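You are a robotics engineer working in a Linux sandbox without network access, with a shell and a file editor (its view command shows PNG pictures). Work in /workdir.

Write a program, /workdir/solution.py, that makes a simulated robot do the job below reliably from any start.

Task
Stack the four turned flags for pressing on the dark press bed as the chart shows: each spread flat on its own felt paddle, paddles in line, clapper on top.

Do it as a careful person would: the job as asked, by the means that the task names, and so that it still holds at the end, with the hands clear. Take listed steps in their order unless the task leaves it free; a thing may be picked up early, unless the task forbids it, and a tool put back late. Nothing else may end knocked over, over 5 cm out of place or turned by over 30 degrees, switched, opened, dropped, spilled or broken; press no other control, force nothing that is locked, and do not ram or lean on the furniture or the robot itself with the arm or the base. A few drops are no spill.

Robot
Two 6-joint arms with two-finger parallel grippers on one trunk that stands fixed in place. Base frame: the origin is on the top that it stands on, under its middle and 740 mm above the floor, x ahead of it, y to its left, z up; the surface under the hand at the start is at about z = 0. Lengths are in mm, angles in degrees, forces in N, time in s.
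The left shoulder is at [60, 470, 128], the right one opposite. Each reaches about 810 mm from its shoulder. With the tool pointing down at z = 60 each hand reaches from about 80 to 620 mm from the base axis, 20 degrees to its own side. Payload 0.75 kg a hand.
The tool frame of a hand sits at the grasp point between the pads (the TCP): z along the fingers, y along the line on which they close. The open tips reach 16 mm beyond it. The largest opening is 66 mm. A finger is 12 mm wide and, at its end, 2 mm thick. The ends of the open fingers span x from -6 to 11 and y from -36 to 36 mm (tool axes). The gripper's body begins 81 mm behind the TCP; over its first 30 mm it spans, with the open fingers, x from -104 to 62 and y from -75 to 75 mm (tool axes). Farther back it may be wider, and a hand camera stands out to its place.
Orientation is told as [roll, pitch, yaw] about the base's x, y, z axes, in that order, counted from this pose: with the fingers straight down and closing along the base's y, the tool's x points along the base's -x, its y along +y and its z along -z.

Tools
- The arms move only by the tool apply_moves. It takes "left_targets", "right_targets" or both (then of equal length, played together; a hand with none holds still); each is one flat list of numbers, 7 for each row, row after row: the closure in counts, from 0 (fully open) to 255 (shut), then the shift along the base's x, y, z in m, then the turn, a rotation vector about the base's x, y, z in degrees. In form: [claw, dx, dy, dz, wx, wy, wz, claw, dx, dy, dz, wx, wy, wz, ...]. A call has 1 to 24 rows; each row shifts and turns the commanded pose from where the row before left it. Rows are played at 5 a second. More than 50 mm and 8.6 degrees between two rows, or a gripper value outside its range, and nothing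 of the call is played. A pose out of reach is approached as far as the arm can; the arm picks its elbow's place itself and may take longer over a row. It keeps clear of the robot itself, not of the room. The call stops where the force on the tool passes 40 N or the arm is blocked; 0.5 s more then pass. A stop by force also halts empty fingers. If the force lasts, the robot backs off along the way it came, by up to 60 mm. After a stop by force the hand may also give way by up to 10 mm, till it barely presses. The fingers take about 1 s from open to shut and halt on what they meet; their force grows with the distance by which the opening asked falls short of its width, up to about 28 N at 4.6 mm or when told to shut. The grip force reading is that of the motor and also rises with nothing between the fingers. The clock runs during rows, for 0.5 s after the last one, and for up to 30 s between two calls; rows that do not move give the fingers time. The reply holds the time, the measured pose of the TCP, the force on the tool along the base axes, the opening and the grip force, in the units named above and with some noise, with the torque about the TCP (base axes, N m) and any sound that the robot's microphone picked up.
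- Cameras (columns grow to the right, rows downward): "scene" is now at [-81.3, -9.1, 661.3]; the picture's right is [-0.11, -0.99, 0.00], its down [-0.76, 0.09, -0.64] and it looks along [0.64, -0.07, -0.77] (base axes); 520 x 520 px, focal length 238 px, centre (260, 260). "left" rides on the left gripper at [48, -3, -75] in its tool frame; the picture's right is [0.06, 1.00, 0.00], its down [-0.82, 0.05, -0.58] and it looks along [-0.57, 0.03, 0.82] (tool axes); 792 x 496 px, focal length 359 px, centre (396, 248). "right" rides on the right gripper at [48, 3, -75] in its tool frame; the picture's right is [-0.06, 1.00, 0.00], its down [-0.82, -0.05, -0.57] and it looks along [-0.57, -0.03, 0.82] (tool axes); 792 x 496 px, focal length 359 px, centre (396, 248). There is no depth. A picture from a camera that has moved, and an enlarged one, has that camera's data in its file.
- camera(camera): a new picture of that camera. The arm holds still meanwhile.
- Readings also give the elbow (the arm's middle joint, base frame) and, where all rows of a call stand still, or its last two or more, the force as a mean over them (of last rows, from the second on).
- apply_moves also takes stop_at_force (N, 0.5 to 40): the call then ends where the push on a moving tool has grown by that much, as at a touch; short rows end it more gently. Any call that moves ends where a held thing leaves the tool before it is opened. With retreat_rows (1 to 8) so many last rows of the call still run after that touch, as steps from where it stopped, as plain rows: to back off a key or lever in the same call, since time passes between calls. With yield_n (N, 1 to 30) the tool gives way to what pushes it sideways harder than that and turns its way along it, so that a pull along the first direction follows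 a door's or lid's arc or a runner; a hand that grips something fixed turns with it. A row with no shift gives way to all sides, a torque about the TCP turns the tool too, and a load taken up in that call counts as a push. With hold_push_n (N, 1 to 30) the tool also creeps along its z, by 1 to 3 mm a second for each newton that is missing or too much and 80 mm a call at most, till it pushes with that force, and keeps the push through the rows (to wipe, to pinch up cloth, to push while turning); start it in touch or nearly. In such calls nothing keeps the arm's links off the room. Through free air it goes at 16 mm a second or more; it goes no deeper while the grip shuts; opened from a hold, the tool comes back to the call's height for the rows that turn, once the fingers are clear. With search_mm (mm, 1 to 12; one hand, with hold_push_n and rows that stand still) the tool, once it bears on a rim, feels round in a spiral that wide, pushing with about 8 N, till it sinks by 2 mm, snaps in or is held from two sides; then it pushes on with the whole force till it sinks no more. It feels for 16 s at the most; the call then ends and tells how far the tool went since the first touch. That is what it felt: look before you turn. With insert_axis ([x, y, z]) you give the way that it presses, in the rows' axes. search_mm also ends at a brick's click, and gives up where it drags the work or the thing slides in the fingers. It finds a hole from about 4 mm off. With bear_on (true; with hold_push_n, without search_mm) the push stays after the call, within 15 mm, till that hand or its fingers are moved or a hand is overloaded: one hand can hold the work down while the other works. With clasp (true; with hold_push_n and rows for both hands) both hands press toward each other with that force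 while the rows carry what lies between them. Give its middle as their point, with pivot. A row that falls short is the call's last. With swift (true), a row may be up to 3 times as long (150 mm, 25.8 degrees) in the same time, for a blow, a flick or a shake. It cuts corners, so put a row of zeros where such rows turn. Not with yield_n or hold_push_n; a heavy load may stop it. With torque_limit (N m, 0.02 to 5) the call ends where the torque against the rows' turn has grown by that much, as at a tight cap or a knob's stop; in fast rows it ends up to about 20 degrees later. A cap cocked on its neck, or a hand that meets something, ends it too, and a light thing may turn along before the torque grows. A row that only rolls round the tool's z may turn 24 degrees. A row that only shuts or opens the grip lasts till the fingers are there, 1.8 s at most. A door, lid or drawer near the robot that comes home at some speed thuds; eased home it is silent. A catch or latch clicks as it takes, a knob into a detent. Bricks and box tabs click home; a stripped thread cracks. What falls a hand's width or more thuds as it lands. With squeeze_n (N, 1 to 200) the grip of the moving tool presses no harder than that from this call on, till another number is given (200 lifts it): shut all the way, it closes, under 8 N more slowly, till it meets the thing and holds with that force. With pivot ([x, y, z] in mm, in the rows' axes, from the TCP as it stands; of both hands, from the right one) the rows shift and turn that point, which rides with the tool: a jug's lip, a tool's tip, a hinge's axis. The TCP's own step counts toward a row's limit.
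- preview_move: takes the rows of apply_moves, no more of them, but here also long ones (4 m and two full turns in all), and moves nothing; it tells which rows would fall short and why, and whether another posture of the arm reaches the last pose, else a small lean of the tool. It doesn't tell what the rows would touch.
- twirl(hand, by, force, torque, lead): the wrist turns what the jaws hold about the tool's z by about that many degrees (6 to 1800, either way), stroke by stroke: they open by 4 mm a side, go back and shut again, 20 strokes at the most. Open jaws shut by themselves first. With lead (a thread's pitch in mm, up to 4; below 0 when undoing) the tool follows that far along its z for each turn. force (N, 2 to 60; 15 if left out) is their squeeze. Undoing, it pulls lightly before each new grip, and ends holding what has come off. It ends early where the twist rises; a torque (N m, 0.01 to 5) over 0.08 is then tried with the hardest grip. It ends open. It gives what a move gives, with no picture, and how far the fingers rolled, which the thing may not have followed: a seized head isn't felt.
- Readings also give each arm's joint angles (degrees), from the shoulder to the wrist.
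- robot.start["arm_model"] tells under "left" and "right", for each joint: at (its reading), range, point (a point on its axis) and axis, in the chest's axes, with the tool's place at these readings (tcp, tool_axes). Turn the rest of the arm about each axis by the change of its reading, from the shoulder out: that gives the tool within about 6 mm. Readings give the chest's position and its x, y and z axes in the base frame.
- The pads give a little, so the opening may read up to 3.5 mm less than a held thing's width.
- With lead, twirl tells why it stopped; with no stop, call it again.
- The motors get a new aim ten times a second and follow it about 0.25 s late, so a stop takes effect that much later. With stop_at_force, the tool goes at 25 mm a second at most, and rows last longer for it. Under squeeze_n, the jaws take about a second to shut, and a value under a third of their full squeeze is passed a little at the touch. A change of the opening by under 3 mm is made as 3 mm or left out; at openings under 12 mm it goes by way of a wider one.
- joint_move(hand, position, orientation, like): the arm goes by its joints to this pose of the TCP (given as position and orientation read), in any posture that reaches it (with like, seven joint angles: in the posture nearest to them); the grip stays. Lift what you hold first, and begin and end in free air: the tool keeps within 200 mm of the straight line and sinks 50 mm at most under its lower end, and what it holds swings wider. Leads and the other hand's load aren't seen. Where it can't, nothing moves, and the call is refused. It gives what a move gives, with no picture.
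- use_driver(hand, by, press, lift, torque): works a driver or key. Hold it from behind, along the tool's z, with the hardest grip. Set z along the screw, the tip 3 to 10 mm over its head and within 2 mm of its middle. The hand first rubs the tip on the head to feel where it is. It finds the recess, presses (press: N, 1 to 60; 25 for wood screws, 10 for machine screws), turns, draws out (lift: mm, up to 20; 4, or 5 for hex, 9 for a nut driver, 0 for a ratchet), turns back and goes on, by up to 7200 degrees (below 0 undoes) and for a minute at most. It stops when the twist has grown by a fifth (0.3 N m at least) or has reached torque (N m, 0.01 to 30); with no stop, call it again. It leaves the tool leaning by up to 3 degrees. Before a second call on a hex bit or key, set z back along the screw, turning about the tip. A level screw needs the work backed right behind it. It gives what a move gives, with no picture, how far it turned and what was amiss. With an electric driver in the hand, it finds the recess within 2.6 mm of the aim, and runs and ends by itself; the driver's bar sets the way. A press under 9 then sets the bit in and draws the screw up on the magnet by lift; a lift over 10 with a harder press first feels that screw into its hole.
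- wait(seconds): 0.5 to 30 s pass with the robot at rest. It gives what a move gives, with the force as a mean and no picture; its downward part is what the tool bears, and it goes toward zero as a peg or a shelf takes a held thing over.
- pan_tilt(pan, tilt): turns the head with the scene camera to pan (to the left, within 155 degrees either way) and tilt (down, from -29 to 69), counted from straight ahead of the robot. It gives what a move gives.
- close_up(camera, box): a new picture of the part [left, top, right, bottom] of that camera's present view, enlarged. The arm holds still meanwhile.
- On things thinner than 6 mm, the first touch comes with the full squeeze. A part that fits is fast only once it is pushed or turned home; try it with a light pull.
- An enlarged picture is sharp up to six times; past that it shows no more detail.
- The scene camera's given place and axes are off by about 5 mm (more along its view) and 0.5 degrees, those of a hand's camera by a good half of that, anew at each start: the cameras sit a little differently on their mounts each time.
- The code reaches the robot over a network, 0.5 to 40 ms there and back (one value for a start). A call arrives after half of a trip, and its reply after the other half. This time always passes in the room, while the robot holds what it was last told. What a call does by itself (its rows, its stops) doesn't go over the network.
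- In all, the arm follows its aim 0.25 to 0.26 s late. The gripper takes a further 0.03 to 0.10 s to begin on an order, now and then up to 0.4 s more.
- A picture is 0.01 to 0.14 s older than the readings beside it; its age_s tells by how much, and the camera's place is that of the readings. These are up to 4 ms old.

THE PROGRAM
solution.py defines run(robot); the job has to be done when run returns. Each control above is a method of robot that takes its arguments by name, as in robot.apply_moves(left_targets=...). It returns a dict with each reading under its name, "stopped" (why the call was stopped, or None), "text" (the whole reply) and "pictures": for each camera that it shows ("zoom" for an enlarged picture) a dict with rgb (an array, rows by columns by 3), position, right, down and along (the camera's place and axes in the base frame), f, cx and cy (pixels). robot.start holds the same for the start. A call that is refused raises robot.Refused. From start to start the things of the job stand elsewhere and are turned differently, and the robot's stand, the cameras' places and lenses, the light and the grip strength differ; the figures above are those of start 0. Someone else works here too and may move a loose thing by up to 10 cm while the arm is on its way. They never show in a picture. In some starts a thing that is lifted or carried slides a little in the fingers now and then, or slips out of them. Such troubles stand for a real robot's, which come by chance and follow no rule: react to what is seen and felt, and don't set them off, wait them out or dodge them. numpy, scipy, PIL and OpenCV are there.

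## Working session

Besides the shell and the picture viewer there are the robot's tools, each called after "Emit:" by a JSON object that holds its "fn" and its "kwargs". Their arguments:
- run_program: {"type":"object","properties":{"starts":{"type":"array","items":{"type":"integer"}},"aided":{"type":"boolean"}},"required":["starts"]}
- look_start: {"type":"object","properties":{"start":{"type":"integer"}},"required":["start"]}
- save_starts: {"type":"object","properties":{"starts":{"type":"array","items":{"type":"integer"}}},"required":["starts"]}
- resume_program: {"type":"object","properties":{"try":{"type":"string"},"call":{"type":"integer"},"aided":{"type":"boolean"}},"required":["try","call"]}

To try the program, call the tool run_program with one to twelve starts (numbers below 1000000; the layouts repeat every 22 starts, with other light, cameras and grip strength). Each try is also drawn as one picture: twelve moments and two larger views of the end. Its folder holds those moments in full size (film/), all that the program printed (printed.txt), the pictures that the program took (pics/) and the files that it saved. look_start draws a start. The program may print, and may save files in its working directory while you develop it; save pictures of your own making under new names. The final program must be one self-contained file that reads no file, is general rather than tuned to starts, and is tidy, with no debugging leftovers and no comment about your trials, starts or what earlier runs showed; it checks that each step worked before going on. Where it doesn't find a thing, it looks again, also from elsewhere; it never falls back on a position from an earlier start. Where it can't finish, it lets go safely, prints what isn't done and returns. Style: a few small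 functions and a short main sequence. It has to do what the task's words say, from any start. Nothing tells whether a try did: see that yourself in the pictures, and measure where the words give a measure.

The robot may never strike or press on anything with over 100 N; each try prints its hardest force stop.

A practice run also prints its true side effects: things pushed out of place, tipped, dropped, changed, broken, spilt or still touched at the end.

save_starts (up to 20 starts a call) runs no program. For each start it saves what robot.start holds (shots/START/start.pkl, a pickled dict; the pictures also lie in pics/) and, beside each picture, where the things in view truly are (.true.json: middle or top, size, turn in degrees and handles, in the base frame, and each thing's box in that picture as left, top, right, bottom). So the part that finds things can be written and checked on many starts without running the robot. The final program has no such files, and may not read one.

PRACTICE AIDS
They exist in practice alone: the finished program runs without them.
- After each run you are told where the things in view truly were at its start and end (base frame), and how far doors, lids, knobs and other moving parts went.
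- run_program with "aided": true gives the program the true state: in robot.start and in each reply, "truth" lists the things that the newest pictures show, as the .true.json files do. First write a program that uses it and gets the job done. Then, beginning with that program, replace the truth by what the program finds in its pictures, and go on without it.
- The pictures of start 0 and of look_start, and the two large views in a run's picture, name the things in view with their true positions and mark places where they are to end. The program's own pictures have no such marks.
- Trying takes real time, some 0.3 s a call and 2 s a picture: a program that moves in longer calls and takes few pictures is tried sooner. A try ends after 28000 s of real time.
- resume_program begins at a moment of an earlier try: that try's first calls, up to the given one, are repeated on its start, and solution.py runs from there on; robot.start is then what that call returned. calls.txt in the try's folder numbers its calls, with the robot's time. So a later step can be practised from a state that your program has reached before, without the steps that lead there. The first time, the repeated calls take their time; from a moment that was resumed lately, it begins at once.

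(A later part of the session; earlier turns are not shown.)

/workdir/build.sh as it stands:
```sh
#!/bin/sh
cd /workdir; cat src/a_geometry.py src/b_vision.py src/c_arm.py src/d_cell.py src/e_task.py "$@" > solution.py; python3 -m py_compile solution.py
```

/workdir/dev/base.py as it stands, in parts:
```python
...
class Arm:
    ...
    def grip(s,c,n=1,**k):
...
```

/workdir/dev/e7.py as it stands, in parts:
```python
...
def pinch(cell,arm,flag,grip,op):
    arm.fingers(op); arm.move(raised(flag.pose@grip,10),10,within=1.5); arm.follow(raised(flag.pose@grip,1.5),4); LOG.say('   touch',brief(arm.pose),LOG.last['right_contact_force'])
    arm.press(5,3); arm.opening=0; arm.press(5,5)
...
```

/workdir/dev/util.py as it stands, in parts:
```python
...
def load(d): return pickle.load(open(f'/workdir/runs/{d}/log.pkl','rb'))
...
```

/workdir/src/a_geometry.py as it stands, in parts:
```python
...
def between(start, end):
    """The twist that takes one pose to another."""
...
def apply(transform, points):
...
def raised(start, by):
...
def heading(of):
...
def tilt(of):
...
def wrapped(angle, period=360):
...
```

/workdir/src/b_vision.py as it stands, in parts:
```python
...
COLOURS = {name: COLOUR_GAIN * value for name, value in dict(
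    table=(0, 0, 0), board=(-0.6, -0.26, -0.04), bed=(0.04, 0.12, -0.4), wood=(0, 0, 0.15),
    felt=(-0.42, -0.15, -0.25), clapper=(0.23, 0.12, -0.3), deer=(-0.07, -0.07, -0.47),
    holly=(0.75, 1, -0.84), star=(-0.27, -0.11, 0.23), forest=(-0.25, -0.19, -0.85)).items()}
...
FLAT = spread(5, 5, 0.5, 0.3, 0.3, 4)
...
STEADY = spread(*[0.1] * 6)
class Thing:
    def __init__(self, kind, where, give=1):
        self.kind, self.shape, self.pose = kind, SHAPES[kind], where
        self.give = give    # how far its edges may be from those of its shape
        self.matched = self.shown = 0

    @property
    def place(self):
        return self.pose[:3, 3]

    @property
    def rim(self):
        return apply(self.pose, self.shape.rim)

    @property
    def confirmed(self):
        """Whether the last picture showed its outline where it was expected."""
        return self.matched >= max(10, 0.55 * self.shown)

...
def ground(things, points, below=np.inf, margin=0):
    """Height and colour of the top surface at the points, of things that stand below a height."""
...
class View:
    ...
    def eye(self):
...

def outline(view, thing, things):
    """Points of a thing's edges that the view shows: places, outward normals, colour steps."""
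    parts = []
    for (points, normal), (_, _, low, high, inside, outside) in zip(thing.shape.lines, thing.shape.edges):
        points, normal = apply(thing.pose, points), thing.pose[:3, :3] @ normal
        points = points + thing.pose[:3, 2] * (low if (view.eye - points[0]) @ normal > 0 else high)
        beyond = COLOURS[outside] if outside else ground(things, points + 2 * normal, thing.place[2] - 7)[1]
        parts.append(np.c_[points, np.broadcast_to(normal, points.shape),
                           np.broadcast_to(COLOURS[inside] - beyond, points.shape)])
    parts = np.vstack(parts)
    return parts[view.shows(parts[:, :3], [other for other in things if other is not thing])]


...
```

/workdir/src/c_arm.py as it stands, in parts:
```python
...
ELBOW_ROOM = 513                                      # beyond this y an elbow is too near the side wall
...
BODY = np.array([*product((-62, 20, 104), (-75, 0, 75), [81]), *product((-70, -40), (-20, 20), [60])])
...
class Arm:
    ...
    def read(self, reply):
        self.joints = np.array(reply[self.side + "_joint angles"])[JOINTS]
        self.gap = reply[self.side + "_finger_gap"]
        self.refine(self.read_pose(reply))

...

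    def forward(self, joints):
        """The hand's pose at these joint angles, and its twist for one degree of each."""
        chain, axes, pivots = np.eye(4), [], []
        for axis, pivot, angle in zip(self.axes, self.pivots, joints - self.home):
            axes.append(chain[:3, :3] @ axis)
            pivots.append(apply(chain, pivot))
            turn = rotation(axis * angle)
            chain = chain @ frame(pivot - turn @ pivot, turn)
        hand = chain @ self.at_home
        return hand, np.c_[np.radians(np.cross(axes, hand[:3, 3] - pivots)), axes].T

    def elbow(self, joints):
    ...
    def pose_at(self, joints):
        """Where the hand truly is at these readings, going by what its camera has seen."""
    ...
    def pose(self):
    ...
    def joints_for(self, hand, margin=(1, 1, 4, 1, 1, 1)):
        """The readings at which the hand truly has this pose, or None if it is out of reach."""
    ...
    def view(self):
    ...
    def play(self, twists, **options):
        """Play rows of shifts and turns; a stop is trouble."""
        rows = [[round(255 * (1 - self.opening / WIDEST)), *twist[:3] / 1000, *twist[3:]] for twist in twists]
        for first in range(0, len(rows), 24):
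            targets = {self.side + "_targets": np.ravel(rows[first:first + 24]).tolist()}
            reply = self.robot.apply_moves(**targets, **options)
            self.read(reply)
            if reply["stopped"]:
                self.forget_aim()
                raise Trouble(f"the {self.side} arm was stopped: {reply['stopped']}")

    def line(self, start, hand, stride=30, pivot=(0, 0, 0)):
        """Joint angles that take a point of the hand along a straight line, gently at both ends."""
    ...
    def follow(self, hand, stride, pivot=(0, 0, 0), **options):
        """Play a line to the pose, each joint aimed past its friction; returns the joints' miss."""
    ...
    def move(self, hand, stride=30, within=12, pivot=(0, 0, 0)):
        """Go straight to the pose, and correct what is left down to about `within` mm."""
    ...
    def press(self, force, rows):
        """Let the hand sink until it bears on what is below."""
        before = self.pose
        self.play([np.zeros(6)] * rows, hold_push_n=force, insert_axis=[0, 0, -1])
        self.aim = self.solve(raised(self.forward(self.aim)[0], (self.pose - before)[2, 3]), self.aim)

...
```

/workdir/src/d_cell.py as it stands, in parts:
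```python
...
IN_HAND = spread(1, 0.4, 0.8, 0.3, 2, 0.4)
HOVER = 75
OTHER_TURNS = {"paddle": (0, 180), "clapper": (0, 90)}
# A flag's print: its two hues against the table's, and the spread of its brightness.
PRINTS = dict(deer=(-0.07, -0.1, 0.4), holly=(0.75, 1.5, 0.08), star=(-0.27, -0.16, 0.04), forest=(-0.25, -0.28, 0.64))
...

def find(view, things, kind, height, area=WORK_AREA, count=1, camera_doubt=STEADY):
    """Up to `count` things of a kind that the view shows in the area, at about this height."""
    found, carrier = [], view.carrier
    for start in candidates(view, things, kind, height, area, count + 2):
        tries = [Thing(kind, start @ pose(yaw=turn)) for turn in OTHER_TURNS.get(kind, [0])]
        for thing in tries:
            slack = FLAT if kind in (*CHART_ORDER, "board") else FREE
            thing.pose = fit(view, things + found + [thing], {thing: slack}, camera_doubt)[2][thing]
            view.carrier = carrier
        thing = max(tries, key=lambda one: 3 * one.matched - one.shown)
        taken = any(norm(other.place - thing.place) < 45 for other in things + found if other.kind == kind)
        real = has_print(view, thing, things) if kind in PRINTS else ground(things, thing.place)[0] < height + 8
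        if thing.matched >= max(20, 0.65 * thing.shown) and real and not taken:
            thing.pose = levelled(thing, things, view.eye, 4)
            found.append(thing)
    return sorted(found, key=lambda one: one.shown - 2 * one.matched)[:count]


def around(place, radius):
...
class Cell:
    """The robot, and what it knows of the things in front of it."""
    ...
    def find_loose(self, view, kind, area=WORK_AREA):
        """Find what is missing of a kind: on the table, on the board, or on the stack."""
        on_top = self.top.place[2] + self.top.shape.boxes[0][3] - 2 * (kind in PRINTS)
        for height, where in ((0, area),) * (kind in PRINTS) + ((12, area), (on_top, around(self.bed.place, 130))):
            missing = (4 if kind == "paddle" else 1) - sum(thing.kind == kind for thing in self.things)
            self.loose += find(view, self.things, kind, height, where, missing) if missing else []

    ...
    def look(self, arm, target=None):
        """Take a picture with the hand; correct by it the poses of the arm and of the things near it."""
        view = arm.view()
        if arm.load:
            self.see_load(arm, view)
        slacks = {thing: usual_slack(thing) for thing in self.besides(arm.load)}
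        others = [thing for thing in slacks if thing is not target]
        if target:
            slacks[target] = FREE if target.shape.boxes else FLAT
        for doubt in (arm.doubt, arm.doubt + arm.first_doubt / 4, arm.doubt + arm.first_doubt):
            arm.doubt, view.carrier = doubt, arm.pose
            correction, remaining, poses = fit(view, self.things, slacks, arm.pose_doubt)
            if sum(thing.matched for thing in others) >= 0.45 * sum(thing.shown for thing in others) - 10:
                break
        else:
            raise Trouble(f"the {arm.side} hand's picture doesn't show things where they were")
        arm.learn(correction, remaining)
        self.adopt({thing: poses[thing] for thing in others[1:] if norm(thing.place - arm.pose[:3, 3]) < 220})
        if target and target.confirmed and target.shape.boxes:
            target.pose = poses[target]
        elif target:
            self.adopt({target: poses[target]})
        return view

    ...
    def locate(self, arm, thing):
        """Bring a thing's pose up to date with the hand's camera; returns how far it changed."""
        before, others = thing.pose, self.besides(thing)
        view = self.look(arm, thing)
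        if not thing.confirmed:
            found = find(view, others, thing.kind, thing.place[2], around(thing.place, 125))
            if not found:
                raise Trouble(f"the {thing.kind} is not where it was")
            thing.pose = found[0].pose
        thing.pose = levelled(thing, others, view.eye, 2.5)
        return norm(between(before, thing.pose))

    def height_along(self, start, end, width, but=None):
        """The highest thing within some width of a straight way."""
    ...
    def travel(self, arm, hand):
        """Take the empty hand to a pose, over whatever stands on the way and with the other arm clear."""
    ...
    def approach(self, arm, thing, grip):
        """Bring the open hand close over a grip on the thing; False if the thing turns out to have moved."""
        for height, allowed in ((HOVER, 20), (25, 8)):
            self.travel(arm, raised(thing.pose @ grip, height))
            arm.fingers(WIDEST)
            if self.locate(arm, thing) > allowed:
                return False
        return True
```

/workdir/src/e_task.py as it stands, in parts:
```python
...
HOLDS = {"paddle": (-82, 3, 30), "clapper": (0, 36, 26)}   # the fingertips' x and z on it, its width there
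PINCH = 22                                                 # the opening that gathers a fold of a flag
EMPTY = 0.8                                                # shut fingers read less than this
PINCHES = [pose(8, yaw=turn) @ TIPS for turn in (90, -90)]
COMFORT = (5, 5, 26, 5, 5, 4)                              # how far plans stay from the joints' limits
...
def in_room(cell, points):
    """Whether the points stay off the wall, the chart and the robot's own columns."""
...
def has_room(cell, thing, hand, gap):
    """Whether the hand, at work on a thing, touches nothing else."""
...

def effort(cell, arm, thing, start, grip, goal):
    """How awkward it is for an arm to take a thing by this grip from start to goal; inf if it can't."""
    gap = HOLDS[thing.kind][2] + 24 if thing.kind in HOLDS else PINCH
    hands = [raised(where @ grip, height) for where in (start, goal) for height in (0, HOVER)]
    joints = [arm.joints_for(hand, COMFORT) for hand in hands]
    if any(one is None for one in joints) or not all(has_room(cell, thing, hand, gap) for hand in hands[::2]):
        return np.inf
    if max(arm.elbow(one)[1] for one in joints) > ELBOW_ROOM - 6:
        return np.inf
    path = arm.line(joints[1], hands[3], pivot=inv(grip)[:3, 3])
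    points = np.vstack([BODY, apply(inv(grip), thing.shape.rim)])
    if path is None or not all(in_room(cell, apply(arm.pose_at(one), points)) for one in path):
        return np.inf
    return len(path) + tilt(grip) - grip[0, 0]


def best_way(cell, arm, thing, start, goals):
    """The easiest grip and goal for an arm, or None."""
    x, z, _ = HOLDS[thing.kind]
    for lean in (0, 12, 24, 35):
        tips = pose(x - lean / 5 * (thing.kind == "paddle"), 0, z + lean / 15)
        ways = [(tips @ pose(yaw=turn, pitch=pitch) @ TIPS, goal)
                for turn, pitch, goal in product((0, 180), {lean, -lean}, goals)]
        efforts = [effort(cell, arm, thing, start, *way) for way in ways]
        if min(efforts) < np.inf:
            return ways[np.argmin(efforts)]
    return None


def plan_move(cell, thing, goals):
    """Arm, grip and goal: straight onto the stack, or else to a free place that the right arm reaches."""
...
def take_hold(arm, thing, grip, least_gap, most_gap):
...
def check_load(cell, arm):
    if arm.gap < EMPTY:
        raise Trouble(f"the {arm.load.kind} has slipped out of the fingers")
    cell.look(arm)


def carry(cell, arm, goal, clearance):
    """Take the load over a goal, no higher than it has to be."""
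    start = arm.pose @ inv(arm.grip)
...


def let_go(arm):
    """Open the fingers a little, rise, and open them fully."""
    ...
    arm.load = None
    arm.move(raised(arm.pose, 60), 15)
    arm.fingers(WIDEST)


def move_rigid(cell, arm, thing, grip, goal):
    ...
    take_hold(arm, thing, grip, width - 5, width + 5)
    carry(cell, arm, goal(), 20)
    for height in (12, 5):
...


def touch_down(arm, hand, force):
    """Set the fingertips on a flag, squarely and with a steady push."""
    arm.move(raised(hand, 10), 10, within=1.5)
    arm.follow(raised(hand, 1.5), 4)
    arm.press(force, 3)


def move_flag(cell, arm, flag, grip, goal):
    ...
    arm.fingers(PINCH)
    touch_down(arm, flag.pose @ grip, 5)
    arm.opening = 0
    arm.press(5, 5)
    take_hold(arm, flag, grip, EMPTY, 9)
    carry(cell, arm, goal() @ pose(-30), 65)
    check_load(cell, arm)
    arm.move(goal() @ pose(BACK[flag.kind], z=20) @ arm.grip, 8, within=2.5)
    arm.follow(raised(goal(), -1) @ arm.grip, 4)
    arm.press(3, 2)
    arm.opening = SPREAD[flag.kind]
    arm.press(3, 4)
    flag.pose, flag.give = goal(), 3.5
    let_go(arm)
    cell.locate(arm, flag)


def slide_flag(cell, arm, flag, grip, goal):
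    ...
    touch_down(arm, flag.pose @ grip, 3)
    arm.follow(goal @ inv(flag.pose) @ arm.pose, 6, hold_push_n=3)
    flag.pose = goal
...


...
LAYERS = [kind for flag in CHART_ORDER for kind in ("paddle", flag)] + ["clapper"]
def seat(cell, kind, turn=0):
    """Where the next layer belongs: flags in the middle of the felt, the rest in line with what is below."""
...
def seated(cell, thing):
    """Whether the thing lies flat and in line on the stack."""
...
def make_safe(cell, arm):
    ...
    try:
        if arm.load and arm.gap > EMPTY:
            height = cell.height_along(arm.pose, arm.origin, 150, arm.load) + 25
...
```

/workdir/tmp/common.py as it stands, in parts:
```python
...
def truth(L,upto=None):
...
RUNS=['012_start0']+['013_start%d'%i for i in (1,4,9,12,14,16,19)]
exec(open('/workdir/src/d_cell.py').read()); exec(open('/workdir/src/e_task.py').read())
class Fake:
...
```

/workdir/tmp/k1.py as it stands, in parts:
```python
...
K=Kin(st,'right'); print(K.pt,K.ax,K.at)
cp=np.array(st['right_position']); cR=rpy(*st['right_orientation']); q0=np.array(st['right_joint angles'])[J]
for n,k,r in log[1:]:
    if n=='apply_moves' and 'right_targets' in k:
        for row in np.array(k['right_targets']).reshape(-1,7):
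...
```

```bash
cd /workdir; ls shots | tr '\n' ' '; ls shots/3 shots/3/pics; python - <<'E'
p='src/e_task.py'; s=open(p).read()
a=s.index('def effort'); b=s.index('def best_way')
s=s[:a]+'''def carrying(cell, thing, start, goal):
    """A thing's poses over start and goal, high enough to pass over what lies between."""
    height = max(cell.height_along(start, goal, 100, thing), start[2, 3]) + (20 if thing.kind in HOLDS else 65)
    return [raised(where, height - where[2, 3]) for where in (start, goal)]


def effort(cell, arm, thing, start, grip, goal):
    """How awkward it is for an arm to take a thing by this grip from start to goal; inf if it can't."""
    gap = HOLDS[thing.kind][2] + 24 if thing.kind in HOLDS else PINCH
    hands = [where @ grip for where in (start, goal, *carrying(cell, thing, start, goal))]
    joints = [arm.joints_for(hand, COMFORT) for hand in hands + [hand @ pose(z=HOVER) for hand in hands[:2]]]
    if any(one is None for one in joints) or not all(has_room(cell, thing, hand, gap) for hand in hands[:2]):
        return np.inf
    if max(arm.elbow(one)[1] for one in joints) > ELBOW_ROOM - 6:
        return np.inf
    path = arm.line(joints[2], hands[3], pivot=inv(grip)[:3, 3])
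    points = np.vstack([BODY, apply(inv(grip), thing.shape.rim)])
    if path is None or not all(in_room(cell, apply(arm.pose_at(one), points)) for one in path):
        return np.inf
    return len(path) + tilt(grip) - grip[0, 0]


'''+s[b:]
open(p,'w').write(s)
E
cat > tmp/plan2.py <<'E'
exec(open('/workdir/tmp/common.py').read())
import pickle,json
def shot_cell(n):
    st=pickle.load(open(f'/workdir/shots/{n}/start.pkl','rb'))
    class R: start=st
    cell=Cell(R); T=[]
    for f in glob.glob(f'/workdir/shots/{n}/**/*.true.json',recursive=True):
        j=json.load(open(f)); T.append(('',0,dict(truth=j if isinstance(j,list) else j.get('things'))))
    T=truth(T); B=[t for t in T if t.kind=='board']
    cell.board=B[0] if B else Thing('board',pose(347,61,0)); cell.bed=[t for t in T if t.kind=='bed'][0]
    cell.bed.pose=cell.bed.pose@pose(yaw=wrapped(heading(cell.bed.pose),90)-heading(cell.bed.pose))
    cell.loose=[t for t in T if t.kind not in('bed','board')]
    return cell
if __name__=='__main__':
  for n in map(int,sys.argv[1:]):
    cell=shot_cell(n); print(n,'bed',cell.bed.place[:2],'%.0f'%heading(cell.bed.pose),end=': ')
    for kind in LAYERS:
        K=[t for t in cell.loose if t.kind==kind]
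        if not K: print('no',kind,end='; '); continue
        t=min(K,key=lambda t:norm(t.place-cell.bed.place)); t0=time.time(); s=''
        if kind in PRINTS: s=min(effort(cell,cell.right,t,t.pose,g,seat(cell,kind)) for g in PINCHES); s=kind+' INF' if s==np.inf else ''; t.pose=seat(cell,kind)
        else:
            for i in range(3):
                goals=[seat(cell,kind,u) for u in ((0,180) if kind=='clapper' else (0,))]
                try: a,g,goal=plan_move(cell,t,goals)
                except Trouble as e: s+=str(e); t.pose=goals[0]; break
                s+='%s%s%.0f'%(a.side[0],'' if g[0,0]>0 else '*',tilt(g))+('>(%.0f,%.0f|%.0f)'%(*goal[:2,3],heading(goal)) if goal[2,3]<20 else ''); t.pose=goal
                if seated(cell,t): break
        cell.loose.remove(t); cell.stack.append(t); print(s,'%.0fs'%(time.time()-t0) if time.time()-t0>3 else '',end='')
    print(flush=True)
E
python tmp/plan2.py $(seq 0 9) > tmp/o1.txt & python tmp/plan2.py $(seq 10 19) > tmp/o2.txt; wait; cat tmp/o1.txt tmp/o2.txt
```

```text
0 1 10 11 12 13 14 15 16 17 18 19 2 22 23 24 25 26 27 28 29 3 30 31 32 33 34 35 36 37 38 39 4 40 41 5 6 7 8 9 shots/3:
pics
start.pkl

shots/3/pics:
000_left.json
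000_left.png
000_left.true.json
000_right.json
000_right.png
000_right.true.json
000_scene.json
000_scene.png
000_scene.true.json
0 bed [ 319. -324.] 22: r0  r12 holly INF l0>(282,0|0)r0 star INF l12>(282,0|0)r0  r*12 
1 bed [ 344. -260.] -21: r*0  l0>(282,0|0)r0 holly INF l0>(282,0|0)r0 no star; l12>(282,0|0)r0  l0>(260,0|0)r0 
2 bed [ 326. -260.] -41: r*0  r0  l0>(282,0|0)r0  l24>(282,0|0)r0  r24 
3 bed [ 315. -247.] 14: r0  r12  l*0>(282,0|0)r0  l0>(282,0|0)r0  l0>(240,0|0)r0 
4 bed [ 393. -294.] 17: r0  r0  l0>(282,20|0)r0 star INF l0>(282,20|0)r0  r0 
5 bed [ 311. -313.] 3: r0  r0 holly INF l0>(282,0|0)r0 star INF l0>(282,0|0)r0  l12>(240,0|0)r0 
6 bed [ 321. -282.] -21: r0  r0  l0>(282,0|0)r0 star INF l0>(282,0|0)r0  r24 
7 bed [ 378. -262.] 18: r0  r24  l0>(282,0|0)r0  l0>(282,0|0)r0  l0>(240,0|0)r0 
8 bed [ 325. -221.] -11: r0  r24  l0>(282,0|0)r0  l0>(282,0|0)r0  r35 
9 bed [ 321. -222.] 11: r0  r24  l0>(282,0|0)r0  l0>(282,0|0)r0  r35 
10 bed [ 357. -235.] -16: r0  r24  l0>(282,0|0)r0  l*0>(282,0|0)r0  l0>(240,0|0)r0 
11 bed [ 319. -247.] -11: r0  r12  l0>(282,0|0)r0  l0>(282,0|0)r0  l0>(240,0|0)r0 
12 bed [ 312. -238.] 1: r0  r0  l0>(282,0|0)r0  l12>(282,0|0)r0  l0>(240,0|0)r0 
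13 bed [ 364. -302.] -3: r0  r0 holly INF l0>(282,0|0)r0 star INF l12>(282,0|0)r0  l12>(240,0|0)r0 
14 bed [ 312. -229.] 20: r0  r0  l0>(282,-20|0)r0  l12>(282,-20|0)r0  l0>(260,0|0)r0 
15 bed [ 311. -268.] 21: r0  r12 holly INF l0>(282,0|0)r0  l0>(282,0|0)r0  r24 
16 bed [ 372. -296.] 14: r0  r12 holly INF l0>(282,0|0)r0 star INF l0>(282,0|0)r0  r0 
17 bed [ 334. -222.] 14: r0  l0>(282,0|0)r0  l0>(282,0|0)r0  l12>(282,0|0)r0  r35 
18 bed [ 322. -312.] -13: r0  r0 holly INF l0>(282,0|0)r0 star INF l12>(282,0|0)r0  r24 
19 bed [ 339. -229.] 30: r0  l0>(282,0|0)r0 holly INF l0>(282,0|0)r0  l35>(282,0|0)r0  l0>(240,0|0)r0 
```

```bash
cd /workdir; python - <<'E'
def sub(p,*pairs):
    s=open(p).read()
    for a,b in pairs:
        assert s.count(a)==1,(p,a,s.count(a))
        s=s.replace(a,b)
    open(p,'w').write(s)
open('tmp/ed.py','w').write('''def sub(p,*pairs):
    p='/workdir/src/'+p; s=open(p).read()
    for a,b in pairs:
        assert s.count(a)==1,(p,a,s.count(a))
        s=s.replace(a,b)
    open(p,'w').write(s)
def cut(p,start,end,new):
    p='/workdir/src/'+p; s=open(p).read(); a=s.index(start); b=s.index(end,a) if end else len(s)
    open(p,'w').write(s[:a]+new+s[b:])
''')
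exec(open('tmp/ed.py').read())
sub('c_arm.py',('''        self.gap = reply[self.side + "_finger_gap"]
''','''        self.gap, self.squeeze = reply[self.side + "_finger_gap"], reply[self.side + "_finger_force"]
'''),('''    def forward(self, joints):''','''    @property
    def holding(self):
        return self.gap > 1 and self.squeeze > 6

    def forward(self, joints):'''))
sub('b_vision.py',('''        beyond = COLOURS[outside] if outside else ground(things, points + 2 * normal, thing.place[2] - 7)[1]
''','''        beyond = COLOURS[outside] if outside else backdrop(view, things, points + 2 * normal, thing.place[2])
'''),('''def outline(view''','''def backdrop(view, things, points, level):
    """The colours seen past the points, of what lies no higher than a level."""
    height, rays = np.full(len(points), level), points - view.eye
    for _ in range(3):
        spots = view.eye + rays * ((height - view.eye[2]) / np.minimum(rays[:, 2], -1))[:, None]
        top, colours = ground(things, spots, level - 7)
        height = np.minimum(top, height)
    return colours


def outline(view'''))
sub('d_cell.py',('''        tries = [Thing(kind, start @ pose(yaw=turn)) for turn in OTHER_TURNS.get(kind, [0])]
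''','''        tries = [Thing(kind, start @ pose(yaw=turn), give) for turn in OTHER_TURNS.get(kind, [0])]
'''),('count=1, camera_doubt=STEADY):','count=1, camera_doubt=STEADY, give=1):'),
('''else ground(things, thing.place)[0] < height + 8
''','''else -15 < ground(things, thing.place)[0] - height < 8
'''),
('''        for height, where in ((0, area),) * (kind in PRINTS) + ((12, area), (on_top, around(self.bed.place, 130))):
''','''        levels = [(0, area), (12, area), (on_top, around(self.bed.place, 130))]
        for give, (height, where) in product((1, CRUMPLED), levels) if kind in PRINTS else product([1], levels[1:]):
'''),
('find(view, self.things, kind, height, where, missing) if','find(view, self.things, kind, height, where, missing, give=give) if'),
('HOVER = 75\n','HOVER = 75\nCRUMPLED = 3.5                      # how far the edges of a handled flag may be from straight\n'),
('thing.place[2], around(thing.place, 125))','thing.place[2], around(thing.place, 125), give=thing.give)'),
('''        others = [thing for thing in slacks if thing is not target]
''','''        slacks[self.top] = FLAT
        others = [thing for thing in slacks if thing is not target]
'''),
('self.travel(arm, raised(thing.pose @ grip, height))','self.travel(arm, thing.pose @ grip @ pose(z=height))'))
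sub('e_task.py',('EMPTY = 0.8                                                # shut fingers read less than this\n',''),
('''    if arm.gap < EMPTY:
''','''    if not arm.holding:
'''),('arm.gap > EMPTY','arm.holding'),('take_hold(arm, flag, grip, EMPTY, 9)','take_hold(arm, flag, grip, 0.8, 9)'),
('arm.move(raised(arm.pose, 60), 15)','arm.move(arm.pose @ pose(z=60), 15)'),
('carry(cell, arm, goal(), 20)','carry(cell, arm, goal())'),('goal() @ pose(-30), 65)','goal() @ pose(-30))'),
('''    arm.follow(raised(goal(), -1) @ arm.grip, 4)
    arm.press(3, 2)
    arm.opening = SPREAD[flag.kind]
    arm.press(3, 4)
    flag.pose, flag.give = goal(), 3.5
''','''    arm.follow(raised(goal(), 2) @ arm.grip, 4)
    flag.pose, flag.give = goal(), CRUMPLED
'''),('BACK[flag.kind]','6'),
('''    arm.follow(raised(hand, 1.5), 4)
    arm.press(force, 3)''','''    arm.follow(raised(hand, 2.5), 4)
    arm.press(force, 4)'''),
('''    touch_down(arm, flag.pose @ grip, 5)
    arm.opening = 0
    arm.press(5, 5)''','''    touch_down(arm, flag.pose @ grip, 7)
    arm.opening = 0
    arm.press(7, 5)'''))
cut('e_task.py','def carry(','def let_go','''def carry(cell, arm, goal):
    """Lift the load and take it over a goal."""
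    start, end = carrying(cell, arm.load, arm.pose @ inv(arm.grip), goal)
    arm.move(start @ arm.grip, 15)
    check_load(cell, arm)
    arm.move(end @ arm.grip, 20, pivot=inv(arm.grip)[:3, 3])


''')
s=open('dev/hook.py').read().replace('TRIES=3','TRIES=5'); open('dev/hook.py','w').write(s)
E
cat > tmp/sum.sh <<'E'
#!/bin/bash
# brief account of runs
for d in /workdir/runs/$1*; do echo "== $(basename $d)"; grep -E "RES|xx|!!|Error|hold gap [0-9]\.|seated False|slide_|shift" $d/dev.txt | grep -v "xx add_layer\|xx move_flag\|xx move_rigid" | uniq -f2 | cut -c1-${2:-120} | head -${3:-30}; grep DONE $d/dev.txt | tail -1; done
E
chmod +x tmp/sum.sh; python tmp/v3.py 2>&1 | cut -c1-200 | tail -12; ./build.sh dev/hook.py
```

```text
   l [-3.4  0.1 -0.2 -0.3 -0.2  0. ] [0.2 0.2 0.2] 500/530 
013_start19 7.6s [ 0.9  0.6 -0.  -0.2  0. ] 11
    holly [ 2.2 -0.9 -0.   0.   0. ] 47 59
    star [  10.3    5.3   -0.  -110.2    0. ] 29 29
   r [-5.6  9.8  3.5  3.3  0.9 -0.4] [0.3 0.4 0.2] 347/366 
   r [-1.8 -9.   1.   0.4 -0.4  0.2] [0.1 0.2 0.1] 685/766 sta:30/55
   r [ 2.9  4.  -2.7 -0.1 -0.1 -0. ] [0.3 0.2 0.2] 374/397 
   r [ 0.6  0.4 -1.   0.1  0.   0. ] [0.4 0.3 0.3] 190/209 
   l [-5.3 -5.3  3.4 -3.6  1.   2.4] [0.2 0.4 0.2] 437/441 
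   l [-0.8  2.3 -0.7 -0.2 -0.1 -0.1] [0.1 0.2 0.2] 435/482 
   l [ 7.3  0.4  0.  -0.1  0.5  0.1] [0.2 0.2 0.2] 361/367 
   l [-6.4 -0.4 -0.4  0.1 -0.2 -0.1] [0.2 0.2 0.2] 402/446 
```

Emit:
{"fn": "run_program", "kwargs": {"starts": [9,12,5], "aided": true}}

```text
start 9: the program ran to its end; ended at 318 s after 222 calls; force stops 1, the hardest at 40 N; side effects: none; picture: runs/022_start9/film.png
truly, at the start (base frame, mm): felt paddle middle [288.0, -34.0, 19.0], turned -90.0 degrees; felt paddle middle [287.0, 96.0, 19.0], turned -90.0 degrees; felt paddle middle [286.0, 226.0, 19.0], turned -90.0 degrees; felt paddle middle [277.0, 405.0, 19.0], turned -150.0 degrees; turned deer flag middle [394.0, -505.0, 1.0], its own corners [[420.0, -543.0, 1.0], [420.0, -467.0, 1.0], [320.0, -505.0, 1.0], [320.0, -505.0, 1.0]], 100% lying open; turned holly flag middle [267.0, -396.0, 1.0], its own corners [[291.0, -435.0, 1.0], [294.0, -360.0, 1.0], [193.0, -393.0, 0.0], [193.0, -393.0, 0.0]], 100% lying open; turned star flag middle [395.0, -394.0, 1.0], its own corners [[422.0, -432.0, 1.0], [420.0, -356.0, 1.0], [322.0, -394.0, 0.0], [322.0, -394.0, 0.0]], 100% lying open; turned forest flag middle [259.0, -521.0, 1.0], its own corners [[272.0, -565.0, 1.0], [295.0, -493.0, 1.0], [189.0, -500.0, 0.0], [189.0, -500.0, 0.0]], 100% lying open; wooden clapper middle [452.0, 32.0, 40.0], turned 0.0 degrees; dark press bed middle [321.0, -222.0, 24.0], turned 11.0 degrees
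truly, at the end (base frame, mm): felt paddle middle [313.0, -223.0, 43.0], turned -79.0 degrees; felt paddle middle [340.0, -355.0, 26.0], turned -77.0 degrees; felt paddle middle [312.0, -233.0, 56.0], turned -79.0 degrees; felt paddle middle [277.0, 405.0, 19.0], turned -150.0 degrees; turned holly flag middle [373.0, -358.0, 30.0], its own corners [[401.0, -390.0, 15.0], [396.0, -321.0, 43.0], [304.0, -364.0, 32.0], [304.0, -364.0, 32.0]], 100% lying open; turned star flag middle [403.0, -402.0, 1.0], its own corners [[427.0, -442.0, 1.0], [431.0, -366.0, 1.0], [330.0, -397.0, 0.0], [330.0, -397.0, 0.0]], 100% lying open; turned forest flag middle [259.0, -521.0, 1.0], its own corners [[272.0, -565.0, 1.0], [295.0, -493.0, 1.0], [189.0, -500.0, 0.0], [189.0, -500.0, 0.0]], 100% lying open; wooden clapper middle [452.0, 32.0, 40.0], turned 0.0 degrees; dark press bed middle [321.0, -222.0, 24.0], turned 11.0 degrees; blue project board middle [347.0, 61.0, 6.0], turned -90.0 degrees
Looking again: the deer has slipped out of the fingers
Looking again: the holly has slipped out of the fingers
Looking again: the right arm was stopped: stopped in row 3 (right hand): the force on the tool passed its limit at 40 N (the readings are from after the stop); the commanded pose is now the measured one
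Looking again: the holly has slipped out of the fingers
Looking again: no deer is to be seen
Not stacked: deer, paddle, holly, paddle, star, paddle, forest, clapper

start 12: the program ran to its end; ended at 312 s after 218 calls; force stops 0; side effects: none; picture: runs/022_start12/film.png
truly, at the start (base frame, mm): felt paddle middle [278.0, -59.0, 19.0], turned -89.0 degrees; felt paddle middle [275.0, 71.0, 19.0], turned -89.0 degrees; felt paddle middle [273.0, 201.0, 19.0], turned -89.0 degrees; felt paddle middle [245.0, 357.0, 19.0], turned -55.0 degrees; turned deer flag middle [394.0, -505.0, 1.0], its own corners [[420.0, -543.0, 1.0], [420.0, -467.0, 1.0], [320.0, -505.0, 1.0], [320.0, -505.0, 1.0]], 100% lying open; turned holly flag middle [267.0, -396.0, 1.0], its own corners [[291.0, -435.0, 1.0], [294.0, -360.0, 1.0], [194.0, -393.0, 0.0], [194.0, -393.0, 0.0]], 100% lying open; turned star flag middle [395.0, -394.0, 1.0], its own corners [[422.0, -432.0, 1.0], [421.0, -356.0, 1.0], [322.0, -394.0, 0.0], [322.0, -394.0, 0.0]], 100% lying open; turned forest flag middle [259.0, -521.0, 1.0], its own corners [[272.0, -564.0, 1.0], [296.0, -493.0, 1.0], [189.0, -499.0, 0.0], [189.0, -499.0, 0.0]], 100% lying open; wooden clapper middle [433.0, 92.0, 40.0], turned 85.0 degrees; dark press bed middle [312.0, -238.0, 24.0], turned -89.0 degrees; blue project board middle [336.0, 38.0, 6.0], turned -89.0 degrees
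truly, at the end (base frame, mm): felt paddle middle [303.0, -239.0, 43.0], turned -88.0 degrees; felt paddle middle [304.0, -240.0, 56.0], turned -88.0 degrees; felt paddle middle [273.0, 201.0, 19.0], turned -89.0 degrees; felt paddle middle [245.0, 357.0, 19.0], turned -55.0 degrees; turned holly flag middle [350.0, -240.0, 67.0], its own corners [[378.0, -268.0, 76.0], [365.0, -212.0, 82.0], [283.0, -247.0, 62.0], [283.0, -247.0, 62.0]], 99% lying open; turned star flag middle [395.0, -394.0, 1.0], its own corners [[422.0, -432.0, 1.0], [421.0, -356.0, 1.0], [322.0, -394.0, 0.0], [322.0, -394.0, 0.0]], 100% lying open; turned forest flag middle [259.0, -521.0, 1.0], its own corners [[272.0, -564.0, 1.0], [296.0, -493.0, 1.0], [189.0, -499.0, 0.0], [189.0, -499.0, 0.0]], 100% lying open; wooden clapper middle [433.0, 92.0, 40.0], turned 85.0 degrees; dark press bed middle [312.0, -238.0, 24.0], turned -89.0 degrees; blue project board middle [336.0, 38.0, 6.0], turned -89.0 degrees; pressing chart middle [627.0, 69.0, 133.0], turned -90.0 degrees
Looking again: the fingers didn't get hold of the deer
Looking again: the deer has slipped out of the fingers
Looking again: the deer has slipped out of the fingers
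Looking again: the holly is not where it was
Looking again: the holly is not where it was
Not stacked: holly, paddle, star, paddle, forest, clapper

start 5: the program ran to its end; ended at 451 s after 365 calls; force stops 0; side effects: none; picture: runs/022_start5/film.png
truly, at the start (base frame, mm): felt paddle middle [283.0, -87.0, 19.0], turned -111.0 degrees; felt paddle middle [286.0, 65.0, 19.0], turned -90.0 degrees; felt paddle middle [287.0, 195.0, 19.0], turned -90.0 degrees; felt paddle middle [287.0, 325.0, 19.0], turned -90.0 degrees; turned deer flag middle [394.0, -505.0, 1.0], its own corners [[420.0, -543.0, 1.0], [420.0, -467.0, 1.0], [320.0, -505.0, 1.0], [320.0, -505.0, 1.0]], 100% lying open; turned holly flag middle [267.0, -396.0, 1.0], its own corners [[291.0, -435.0, 1.0], [294.0, -360.0, 1.0], [193.0, -393.0, 0.0], [193.0, -393.0, 0.0]], 100% lying open; turned star flag middle [395.0, -394.0, 1.0], its own corners [[422.0, -432.0, 1.0], [420.0, -356.0, 1.0], [322.0, -394.0, 0.0], [322.0, -394.0, 0.0]], 100% lying open; turned forest flag middle [259.0, -521.0, 1.0], its own corners [[272.0, -565.0, 1.0], [295.0, -493.0, 1.0], [189.0, -500.0, 0.0], [189.0, -500.0, 0.0]], 100% lying open; wooden clapper middle [451.0, 56.0, 40.0], turned -101.0 degrees; dark press bed middle [311.0, -313.0, 23.0], turned -87.0 degrees
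truly, at the end (base frame, mm): felt paddle middle [304.0, -275.0, 42.0], turned -90.0 degrees; felt paddle middle [305.0, -277.0, 55.0], turned -90.0 degrees; felt paddle middle [304.0, -273.0, 68.0], turned -91.0 degrees; felt paddle middle [302.0, -273.0, 81.0], turned -92.0 degrees; turned star flag middle [346.0, -273.0, 74.0], its own corners [[363.0, -314.0, 73.0], [380.0, -244.0, 74.0], [277.0, -256.0, 75.0], [277.0, -256.0, 75.0]], 100% lying open; turned forest flag middle [259.0, -521.0, 1.0], its own corners [[272.0, -565.0, 1.0], [295.0, -493.0, 1.0], [189.0, -500.0, 0.0], [189.0, -500.0, 0.0]], 100% lying open; wooden clapper middle [450.0, 67.0, 40.0], turned -101.0 degrees; dark press bed middle [313.0, -272.0, 23.0], turned -90.0 degrees; blue project board middle [345.0, 41.0, 6.0], turned -90.0 degrees
Looking again: the paddle doesn't come to sit on the stack
Looking again: the star has slipped out of the fingers
Looking again: the star has slipped out of the fingers
Looking again: the fingers didn't get hold of the star
Looking again: the paddle is not where it was
Not stacked: paddle, forest, clapper
```

```bash
cd /workdir; tmp/sum.sh 022
```

```text
== 022_start12
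42 t54   xx take_hold the fingers didn't get hold of the deer
58 t84   hold gap 1.9
59 t86   xx check_load the deer has slipped out of the fingers
75 t114   hold gap 2.1
85 t127   RES deer [[62, -27, 16], [34, 39, 23], [-37, -27, 13]] 1.0
85 t127   seated False [ 7.4 -2.  -0.1 -0.   0.  23.4]
87 t129   RES deer [[62, -27, 16], [34, 39, 23], [-37, -27, 13]] 1.0
89 t131   seated False [-1.4 -2.3 -0.3 -0.1  0.  24. ]
91 t132   RES deer [[62, -27, 16], [34, 39, 23], [-37, -27, 13]] 1.0
98 t145   hold gap 2.5
99 t146   xx check_load the deer has slipped out of the fingers
106 t155   seated False [ 9.7  3.7  0.3  0.   0.  14.6]
108 t167   RES deer [[59, -26, 16], [46, 45, 22], [-37, -13, 13]] 1.0
115 t179   hold gap 3.4
126 t191   RES deer [[54, -36, 21], [55, 32, 22], [-41, -1, 14]] 1.0
158 t233   hold gap 1.9
168 t245   RES holly [[60, -30, 16], [38, 39, 21], [-39, -19, 13]] 1.0
168 t245   seated False [ 1.3 -1.   0.   0.   0.  15.6]
170 t247   RES holly [[60, -30, 16], [38, 39, 21], [-39, -19, 13]] 1.0
177 t256   hold gap 1.7
188 t268   RES holly [[65, -29, 14], [46, 34, 31], [-34, -17, 13]] 1.0
188 t268   seated False [ 6.7  0.6  0.   0.   0.  14.8]
190 t269   RES holly [[65, -29, 14], [46, 34, 31], [-34, -17, 13]] 1.0
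198 t278   hold gap 1.7
209 t290   xx locate the holly is not where it was
216 t307   seated False [ 3.7  8.4  0.2 -0.1  0.  15.8]
218 t312   xx locate the holly is not where it was
148 t215 DONE paddle 3
== 022_start5
43 t60   seated False [-0.1 -5.1  0.   0.   0.  -0.3]
62 t74   seated False [ 0.1 -3.2  0.   0.   0.   0. ]
81 t89   seated False [ 0.5 -3.1  0.   0.   0.  -0.1]
100 t104   seated False [ 0.4 -3.6  0.   0.   0.   0.1]
119 t118   seated False [ 0.6 -4.1  0.   0.   0.  -0.3]
152 t158   hold gap 3.4
162 t172   RES deer [[63, -32, 13], [50, 41, 18], [-37, 4, 13]] 1.0
194 t216   hold gap 1.6
204 t228   RES holly [[49, -37, 15], [44, 37, 18], [-48, -13, 12]] 1.0
255 t292   hold gap 1.3
256 t295   xx check_load the star has slipped out of the fingers
272 t324   hold gap 2.3
273 t326   xx check_load the star has slipped out of the fingers
291 t354   xx take_hold the fingers didn't get hold of the star
308 t382   hold gap 1.8
318 t395   RES star [[44, -34, 26], [56, 29, 18], [-42, 17, 15]] 1.0
318 t395   seated False [  3.5   3.2   0.    0.    0.  -12. ]
320 t397   RES star [[44, -34, 26], [56, 29, 18], [-42, 17, 15]] 1.0
365 t451   xx locate the paddle is not where it was
322 t398 DONE star 6
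== 022_start9
47 t57   hold gap 1.3
48 t59   xx check_load the deer has slipped out of the fingers
64 t85   hold gap 1.8
74 t98   RES deer [[43, -37, 17], [56, 36, 16], [-42, -6, 13]] 1.0
74 t98   seated False [  2.6   6.3   0.    0.    0.  -12. ]
76 t100   RES deer [[43, -37, 17], [56, 36, 16], [-42, -6, 13]] 1.0
83 t113   hold gap 1.9
94 t124   RES deer [[47, -34, 24], [59, 26, 24], [-42, 8, 12]] 1.0
127 t168   hold gap 3.7
128 t171   xx check_load the holly has slipped out of the fingers
142 t193 !! stopped in row 3 (right hand): the force on the tool passed its limit at 40 N (the readings are from after t
157 t222   hold gap 3.4
160 t227   xx check_load the holly has slipped out of the fingers
209 t290 DONE paddle 1
```

```bash
cd /workdir; ls runs | tail -5; cat > tmp/pinches.py <<'E'
exec(open('/workdir/tmp/common.py').read())
for run_ in sys.argv[1:]:
    L=load(run_); print(run_)
    for i,(n,k,r) in enumerate(L):
        if n=='apply_moves' and 'hold_push_n' in k and k['right_targets'][0]==255 and L[i-1][2].get('right_finger_gap',0) and 15<L[i-1][2]['right_finger_gap']<27:
            a,b,c=L[i-2][2],L[i-1][2],L[i+1][2]
            d=lambda p,q,key:np.subtract(q[key],p[key])
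            print(i,'N',k['hold_push_n'],'ax' if 'insert_axis' in k else '  ','Fz',a['right_contact_force'][2],b['right_contact_force'][2],r['right_contact_force'][2],'d1',d(a,b,'right_position'),d(a,b,'right_orientation')[:2],'d2',d(b,r,'right_position'),d(b,r,'right_orientation')[:2],'T%.1f'%(r['time_s']-b['time_s']),'gap',r['right_finger_gap'],r['right_finger_force'],'->',c.get('right_finger_gap'),c.get('right_finger_force'))
E
python tmp/pinches.py 015_start9 016_start9 020_start9 021_start9 022_start9 022_start12 022_start5
```

```text
020_start9
021_start9
022_start12
022_start5
022_start9
015_start9
39 N 5    Fz 12.4 5.9 8.4 d1 [-0.4 -0.4  0. ] [ 0.2 -0.1] d2 [-0.3 -1.1 -0.3] [0. 0.] T6.6 gap 3.4 6.5 -> 3.4 6.1
016_start9
45 N 5    Fz 8.1 9.2 8.1 d1 [ 0.   0.  -0.1] [0. 0.] d2 [-0.1  0.1  0. ] [0.1 0. ] T1.9 gap 1.9 27.0 -> 21.1 0.1
57 N 5    Fz 15.0 9.1 9.8 d1 [-3.5 -0.1  0.1] [ 1.  -0.1] d2 [-0.4  0.   0. ] [0.1 0. ] T2.1 gap 1.8 26.9 -> 21.0 0.0
69 N 5    Fz 22.4 4.9 10.1 d1 [-3.1  1.6  0. ] [ 1.  -0.3] d2 [ 0.4  0.6 -0.1] [-0.1  0.1] T2.2 gap 1.8 26.6 -> 20.8 0.1
81 N 5    Fz 27.9 5.3 7.9 d1 [-4.1  0.4  0.4] [ 1.1 -0.1] d2 [-0.1  0.2  0. ] [0. 0.] T2.1 gap 1.6 26.8 -> 21.0 0.0
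93 N 5    Fz 25.5 3.6 4.5 d1 [-4.4  1.7  0.2] [ 1.3 -0.5] d2 [0.1 1.3 0. ] [0.1 0. ] T2.1 gap 1.6 26.7 -> 21.1 0.1
105 N 5    Fz 21.0 8.0 8.2 d1 [-7.5  0.3  0.5] [ 2.1 -0.2] d2 [-0.4 -0.1 -0.2] [0.1 0. ] T6.3 gap 3.0 4.1 -> 1.6 27.2
020_start9
38 N 5 ax Fz 14.5 6.9 10.5 d1 [-0.3  0.1  0.1] [0.1 0. ] d2 [-0.8 -0.1  0.4] [0.2 0. ] T2.3 gap 1.6 27.3 -> 1.6 27.1
021_start9
38 N 5 ax Fz 15.2 5.6 8.5 d1 [-0.6 -0.1  0.3] [0.1 0. ] d2 [-0.9 -0.2 -0.2] [ 0.3 -0.1] T2.4 gap 1.6 26.7 -> 1.6 27.7
83 N 5 ax Fz 28.6 2.5 7.3 d1 [-2.  -0.7  0.4] [0.7 0.3] d2 [ 0.3  0.2 -0.3] [0. 0.] T6.4 gap 1.3 1.5 -> 0.8 0.1
110 N 5 ax Fz 26.5 2.7 9.3 d1 [-3.2 -0.6  0.1] [0.9 0.2] d2 [0.  0.8 0. ] [-0.1  0. ] T2.1 gap 1.9 26.5 -> 1.8 26.8
130 N 5 ax Fz 14.4 5.5 9.2 d1 [-0.1 -0.2  0. ] [0.1 0. ] d2 [ 0.3 -0.2  0. ] [0. 0.] T6.3 gap 1.9 7.8 -> 1.8 7.2
151 N 5 ax Fz 13.2 7.7 7.9 d1 [-0.1  0.   0. ] [0.1 0. ] d2 [-0.3 -0.1  0. ] [0.  0.1] T6.3 gap 3.2 4.6 -> 2.9 4.5Traceback (most recent call last):
  File "/workdir/tmp/pinches.py", line 5, in <module>
    if n=='apply_moves' and 'hold_push_n' in k and k['right_targets'][0]==255 and L[i-1][2].get('right_finger_gap',0) and 15<L[i-1][2]['right_finger_gap']<27:
                                                   ~^^^^^^^^^^^^^^^^^
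KeyError: 'right_targets'
```

```bash
cd /workdir; sed -i "s/k\['right_targets'\]\[0\]==255/k.get('right_targets',[0])[0]==255/" tmp/pinches.py; python tmp/pinches.py 021_start9 022_start9 022_start12 022_start5 | tail -n +7; grep -m3 "look r.*deer" runs/022_start12/dev.txt | cut -c1-140
```

```text
222 N 5 ax Fz 14.3 6.6 8.6 d1 [-0.5  0.   0. ] [0.1 0.1] d2 [ 0.   0.3 -0.1] [-0.3 -0.2] T6.3 gap 2.9 3.1 -> 1.8 27.3
287 N 5 ax Fz 25.9 5.6 10.3 d1 [-2.4 -0.1  0.4] [ 0.7 -0.2] d2 [-0.3  0.   0.1] [0.1 0. ] T1.9 gap 1.8 26.7 -> 1.6 27.1
308 N 5 ax Fz 9.4 7.7 8.5 d1 [-0.1  0.   0. ] [0. 0.] d2 [-0.5  0.7 -0.1] [ 0.2 -0.1] T1.9 gap 2.1 27.4 -> 1.9 26.9
362 N 2 ax Fz 1.4 0.3 2.5 d1 [ 0.4 -0.8 -2. ] [-0.6  0.1] d2 [ 0.3 -1.4 -3. ] [-0.3  0.1] T1.3 gap 23.7 27.5 -> 45.6 0.0
022_start9
47 N 7 ax Fz 1.6 16.4 9.1 d1 [ 2.1 -0.1 -2.1] [-0.5  0. ] d2 [-0.6 -0.3 -0.2] [0.3 0. ] T6.3 gap 1.3 2.1 -> 0.5 0.1
64 N 7 ax Fz 9.4 10.3 10.8 d1 [-0.1  0.  -0.1] [0. 0.] d2 [ 0.   0.1 -0.1] [0. 0.] T2.1 gap 1.8 27.1 -> 1.8 27.1
83 N 7 ax Fz 9.3 11.0 10.6 d1 [ 0.1  0.1 -0.1] [ 0.  -0.1] d2 [0.4 0.7 0. ] [-0.1 -0.1] T6.3 gap 1.9 7.3 -> 1.9 7.1
127 N 7 ax Fz 17.8 9.2 11.4 d1 [-0.2  0.   0.1] [0.1 0. ] d2 [-0.1  0.1 -0.2] [ 0.  -0.1] T6.3 gap 3.7 4.7 -> 3.5 3.7
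157 N 7 ax Fz 29.1 7.7 11.8 d1 [-1.2 -0.9  0.1] [0.6 0.4] d2 [ 0.9  0.  -0.1] [-0.1 -0.2] T6.3 gap 3.4 7.0 -> 3.4 6.2
022_start12
42 N 7 ax Fz 13.0 8.8 11.7 d1 [0.1 0.1 0. ] [0.  0.1] d2 [0.2 0.2 0. ] [0.1 0. ] T6.3 gap 0.0 2.1 -> 21.2 0.1
58 N 7 ax Fz 14.1 9.4 11.5 d1 [-1.   0.   0.1] [ 0.3 -0.1] d2 [ 0.  -0.1  0. ] [0.  0.1] T6.3 gap 1.9 4.5 -> 1.7 4.5
75 N 7 ax Fz 21.1 7.6 10.6 d1 [-0.9  0.4  0.4] [0.2 0.1] d2 [-0.7  0.9 -0.1] [0.2 0. ] T6.3 gap 2.1 9.6 -> 1.9 8.1
98 N 7 ax Fz 16.5 5.4 9.8 d1 [-0.1 -0.1  0. ] [0.1 0. ] d2 [0.4 0.1 0. ] [-0.1  0.2] T6.3 gap 2.5 3.9 -> 2.3 3.9
115 N 7 ax Fz 10.7 9.4 9.9 d1 [ 0.2 -0.1  0. ] [0.  0.1] d2 [1.2 0.1 0.1] [-0.4  0.1] T6.3 gap 3.4 5.4 -> 1.5 31.1
158 N 7 ax Fz 12.9 11.6 11.7 d1 [ 0.  -0.1 -0.1] [0. 0.] d2 [-0.1 -0.4  0.1] [ 0.2 -0.1] T6.4 gap 1.9 11.1 -> 1.9 10.9
177 N 7 ax Fz 10.8 9.7 9.6 d1 [-0.1  0.   0. ] [0.1 0.1] d2 [0.3 0.8 0. ] [-0.2  0. ] T3.1 gap 1.7 31.1 -> 1.7 30.9
198 N 7 ax Fz 13.8 8.3 11.0 d1 [-0.1 -0.1  0. ] [0. 0.] d2 [0.1 0.4 0. ] [-0.1  0. ] T2.1 gap 1.7 31.2 -> 1.7 31.5
022_start5
152 N 7 ax Fz 8.9 11.8 9.6 d1 [ 0.2 -0.1  0. ] [-0.1  0. ] d2 [ 0.7  0.  -0.2] [-0.2  0. ] T6.3 gap 3.4 2.9 -> 1.1 33.1
194 N 7 ax Fz 19.8 4.2 9.6 d1 [-1.7 -0.2  0.2] [0.6 0.1] d2 [ 0.9  0.2 -0.2] [-0.3 -0.1] T6.3 gap 1.6 7.7 -> 1.6 6.9
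255 N 7 ax Fz 4.4 12.7 12.0 d1 [ 0.6  0.1 -0.4] [-0.3  0. ] d2 [-0.1 -0.8  0.3] [0.  0.3] T2.6 gap 1.3 33.3 -> 0.5 33.3
272 N 7 ax Fz 5.1 11.8 10.6 d1 [ 0.8  0.  -0.4] [-0.2 -0.1] d2 [1.1 0.3 0.1] [-0.4  0. ] T6.4 gap 2.3 4.8 -> 2.0 2.9
291 N 7 ax Fz 4.0 4.8 7.3 d1 [ -0.3   0.  -12.2] [0. 0.] d2 [ 1.5  0.2 -8.3] [-0.1 -0.2] T2.9 gap 0.0 24.6 -> 21.6 0.1
308 N 7 ax Fz 6.2 15.4 9.3 d1 [ 0.7  0.  -0.3] [-0.2 -0.2] d2 [ 0.2 -0.2  0.2] [-0.1 -0.1] T6.3 gap 1.8 11.5 -> 1.6 11.6
35 t42   look r [ 5.9 -3.8  0.2 -0.5 -0.8  0. ] 296/321 deer 67/68 (389 -497 -0|1 t0.0) err[2 8 -0|1] T 1.0
37 t43   look r [ 2.1 -2.3  3.3 -0.  -0.1 -0. ] 181/182 deer 59/59 (389 -496 -0|1 t0.0) err[2 9 -0|1] T 1.0
51 t71   look r [ 2.7 -0.9 -1.4 -0.4 -0.1  0.1] 340/383 deer 65/68 (388 -498 -0|7 t0.0) err[2 8 -0|1] T 1.0
```

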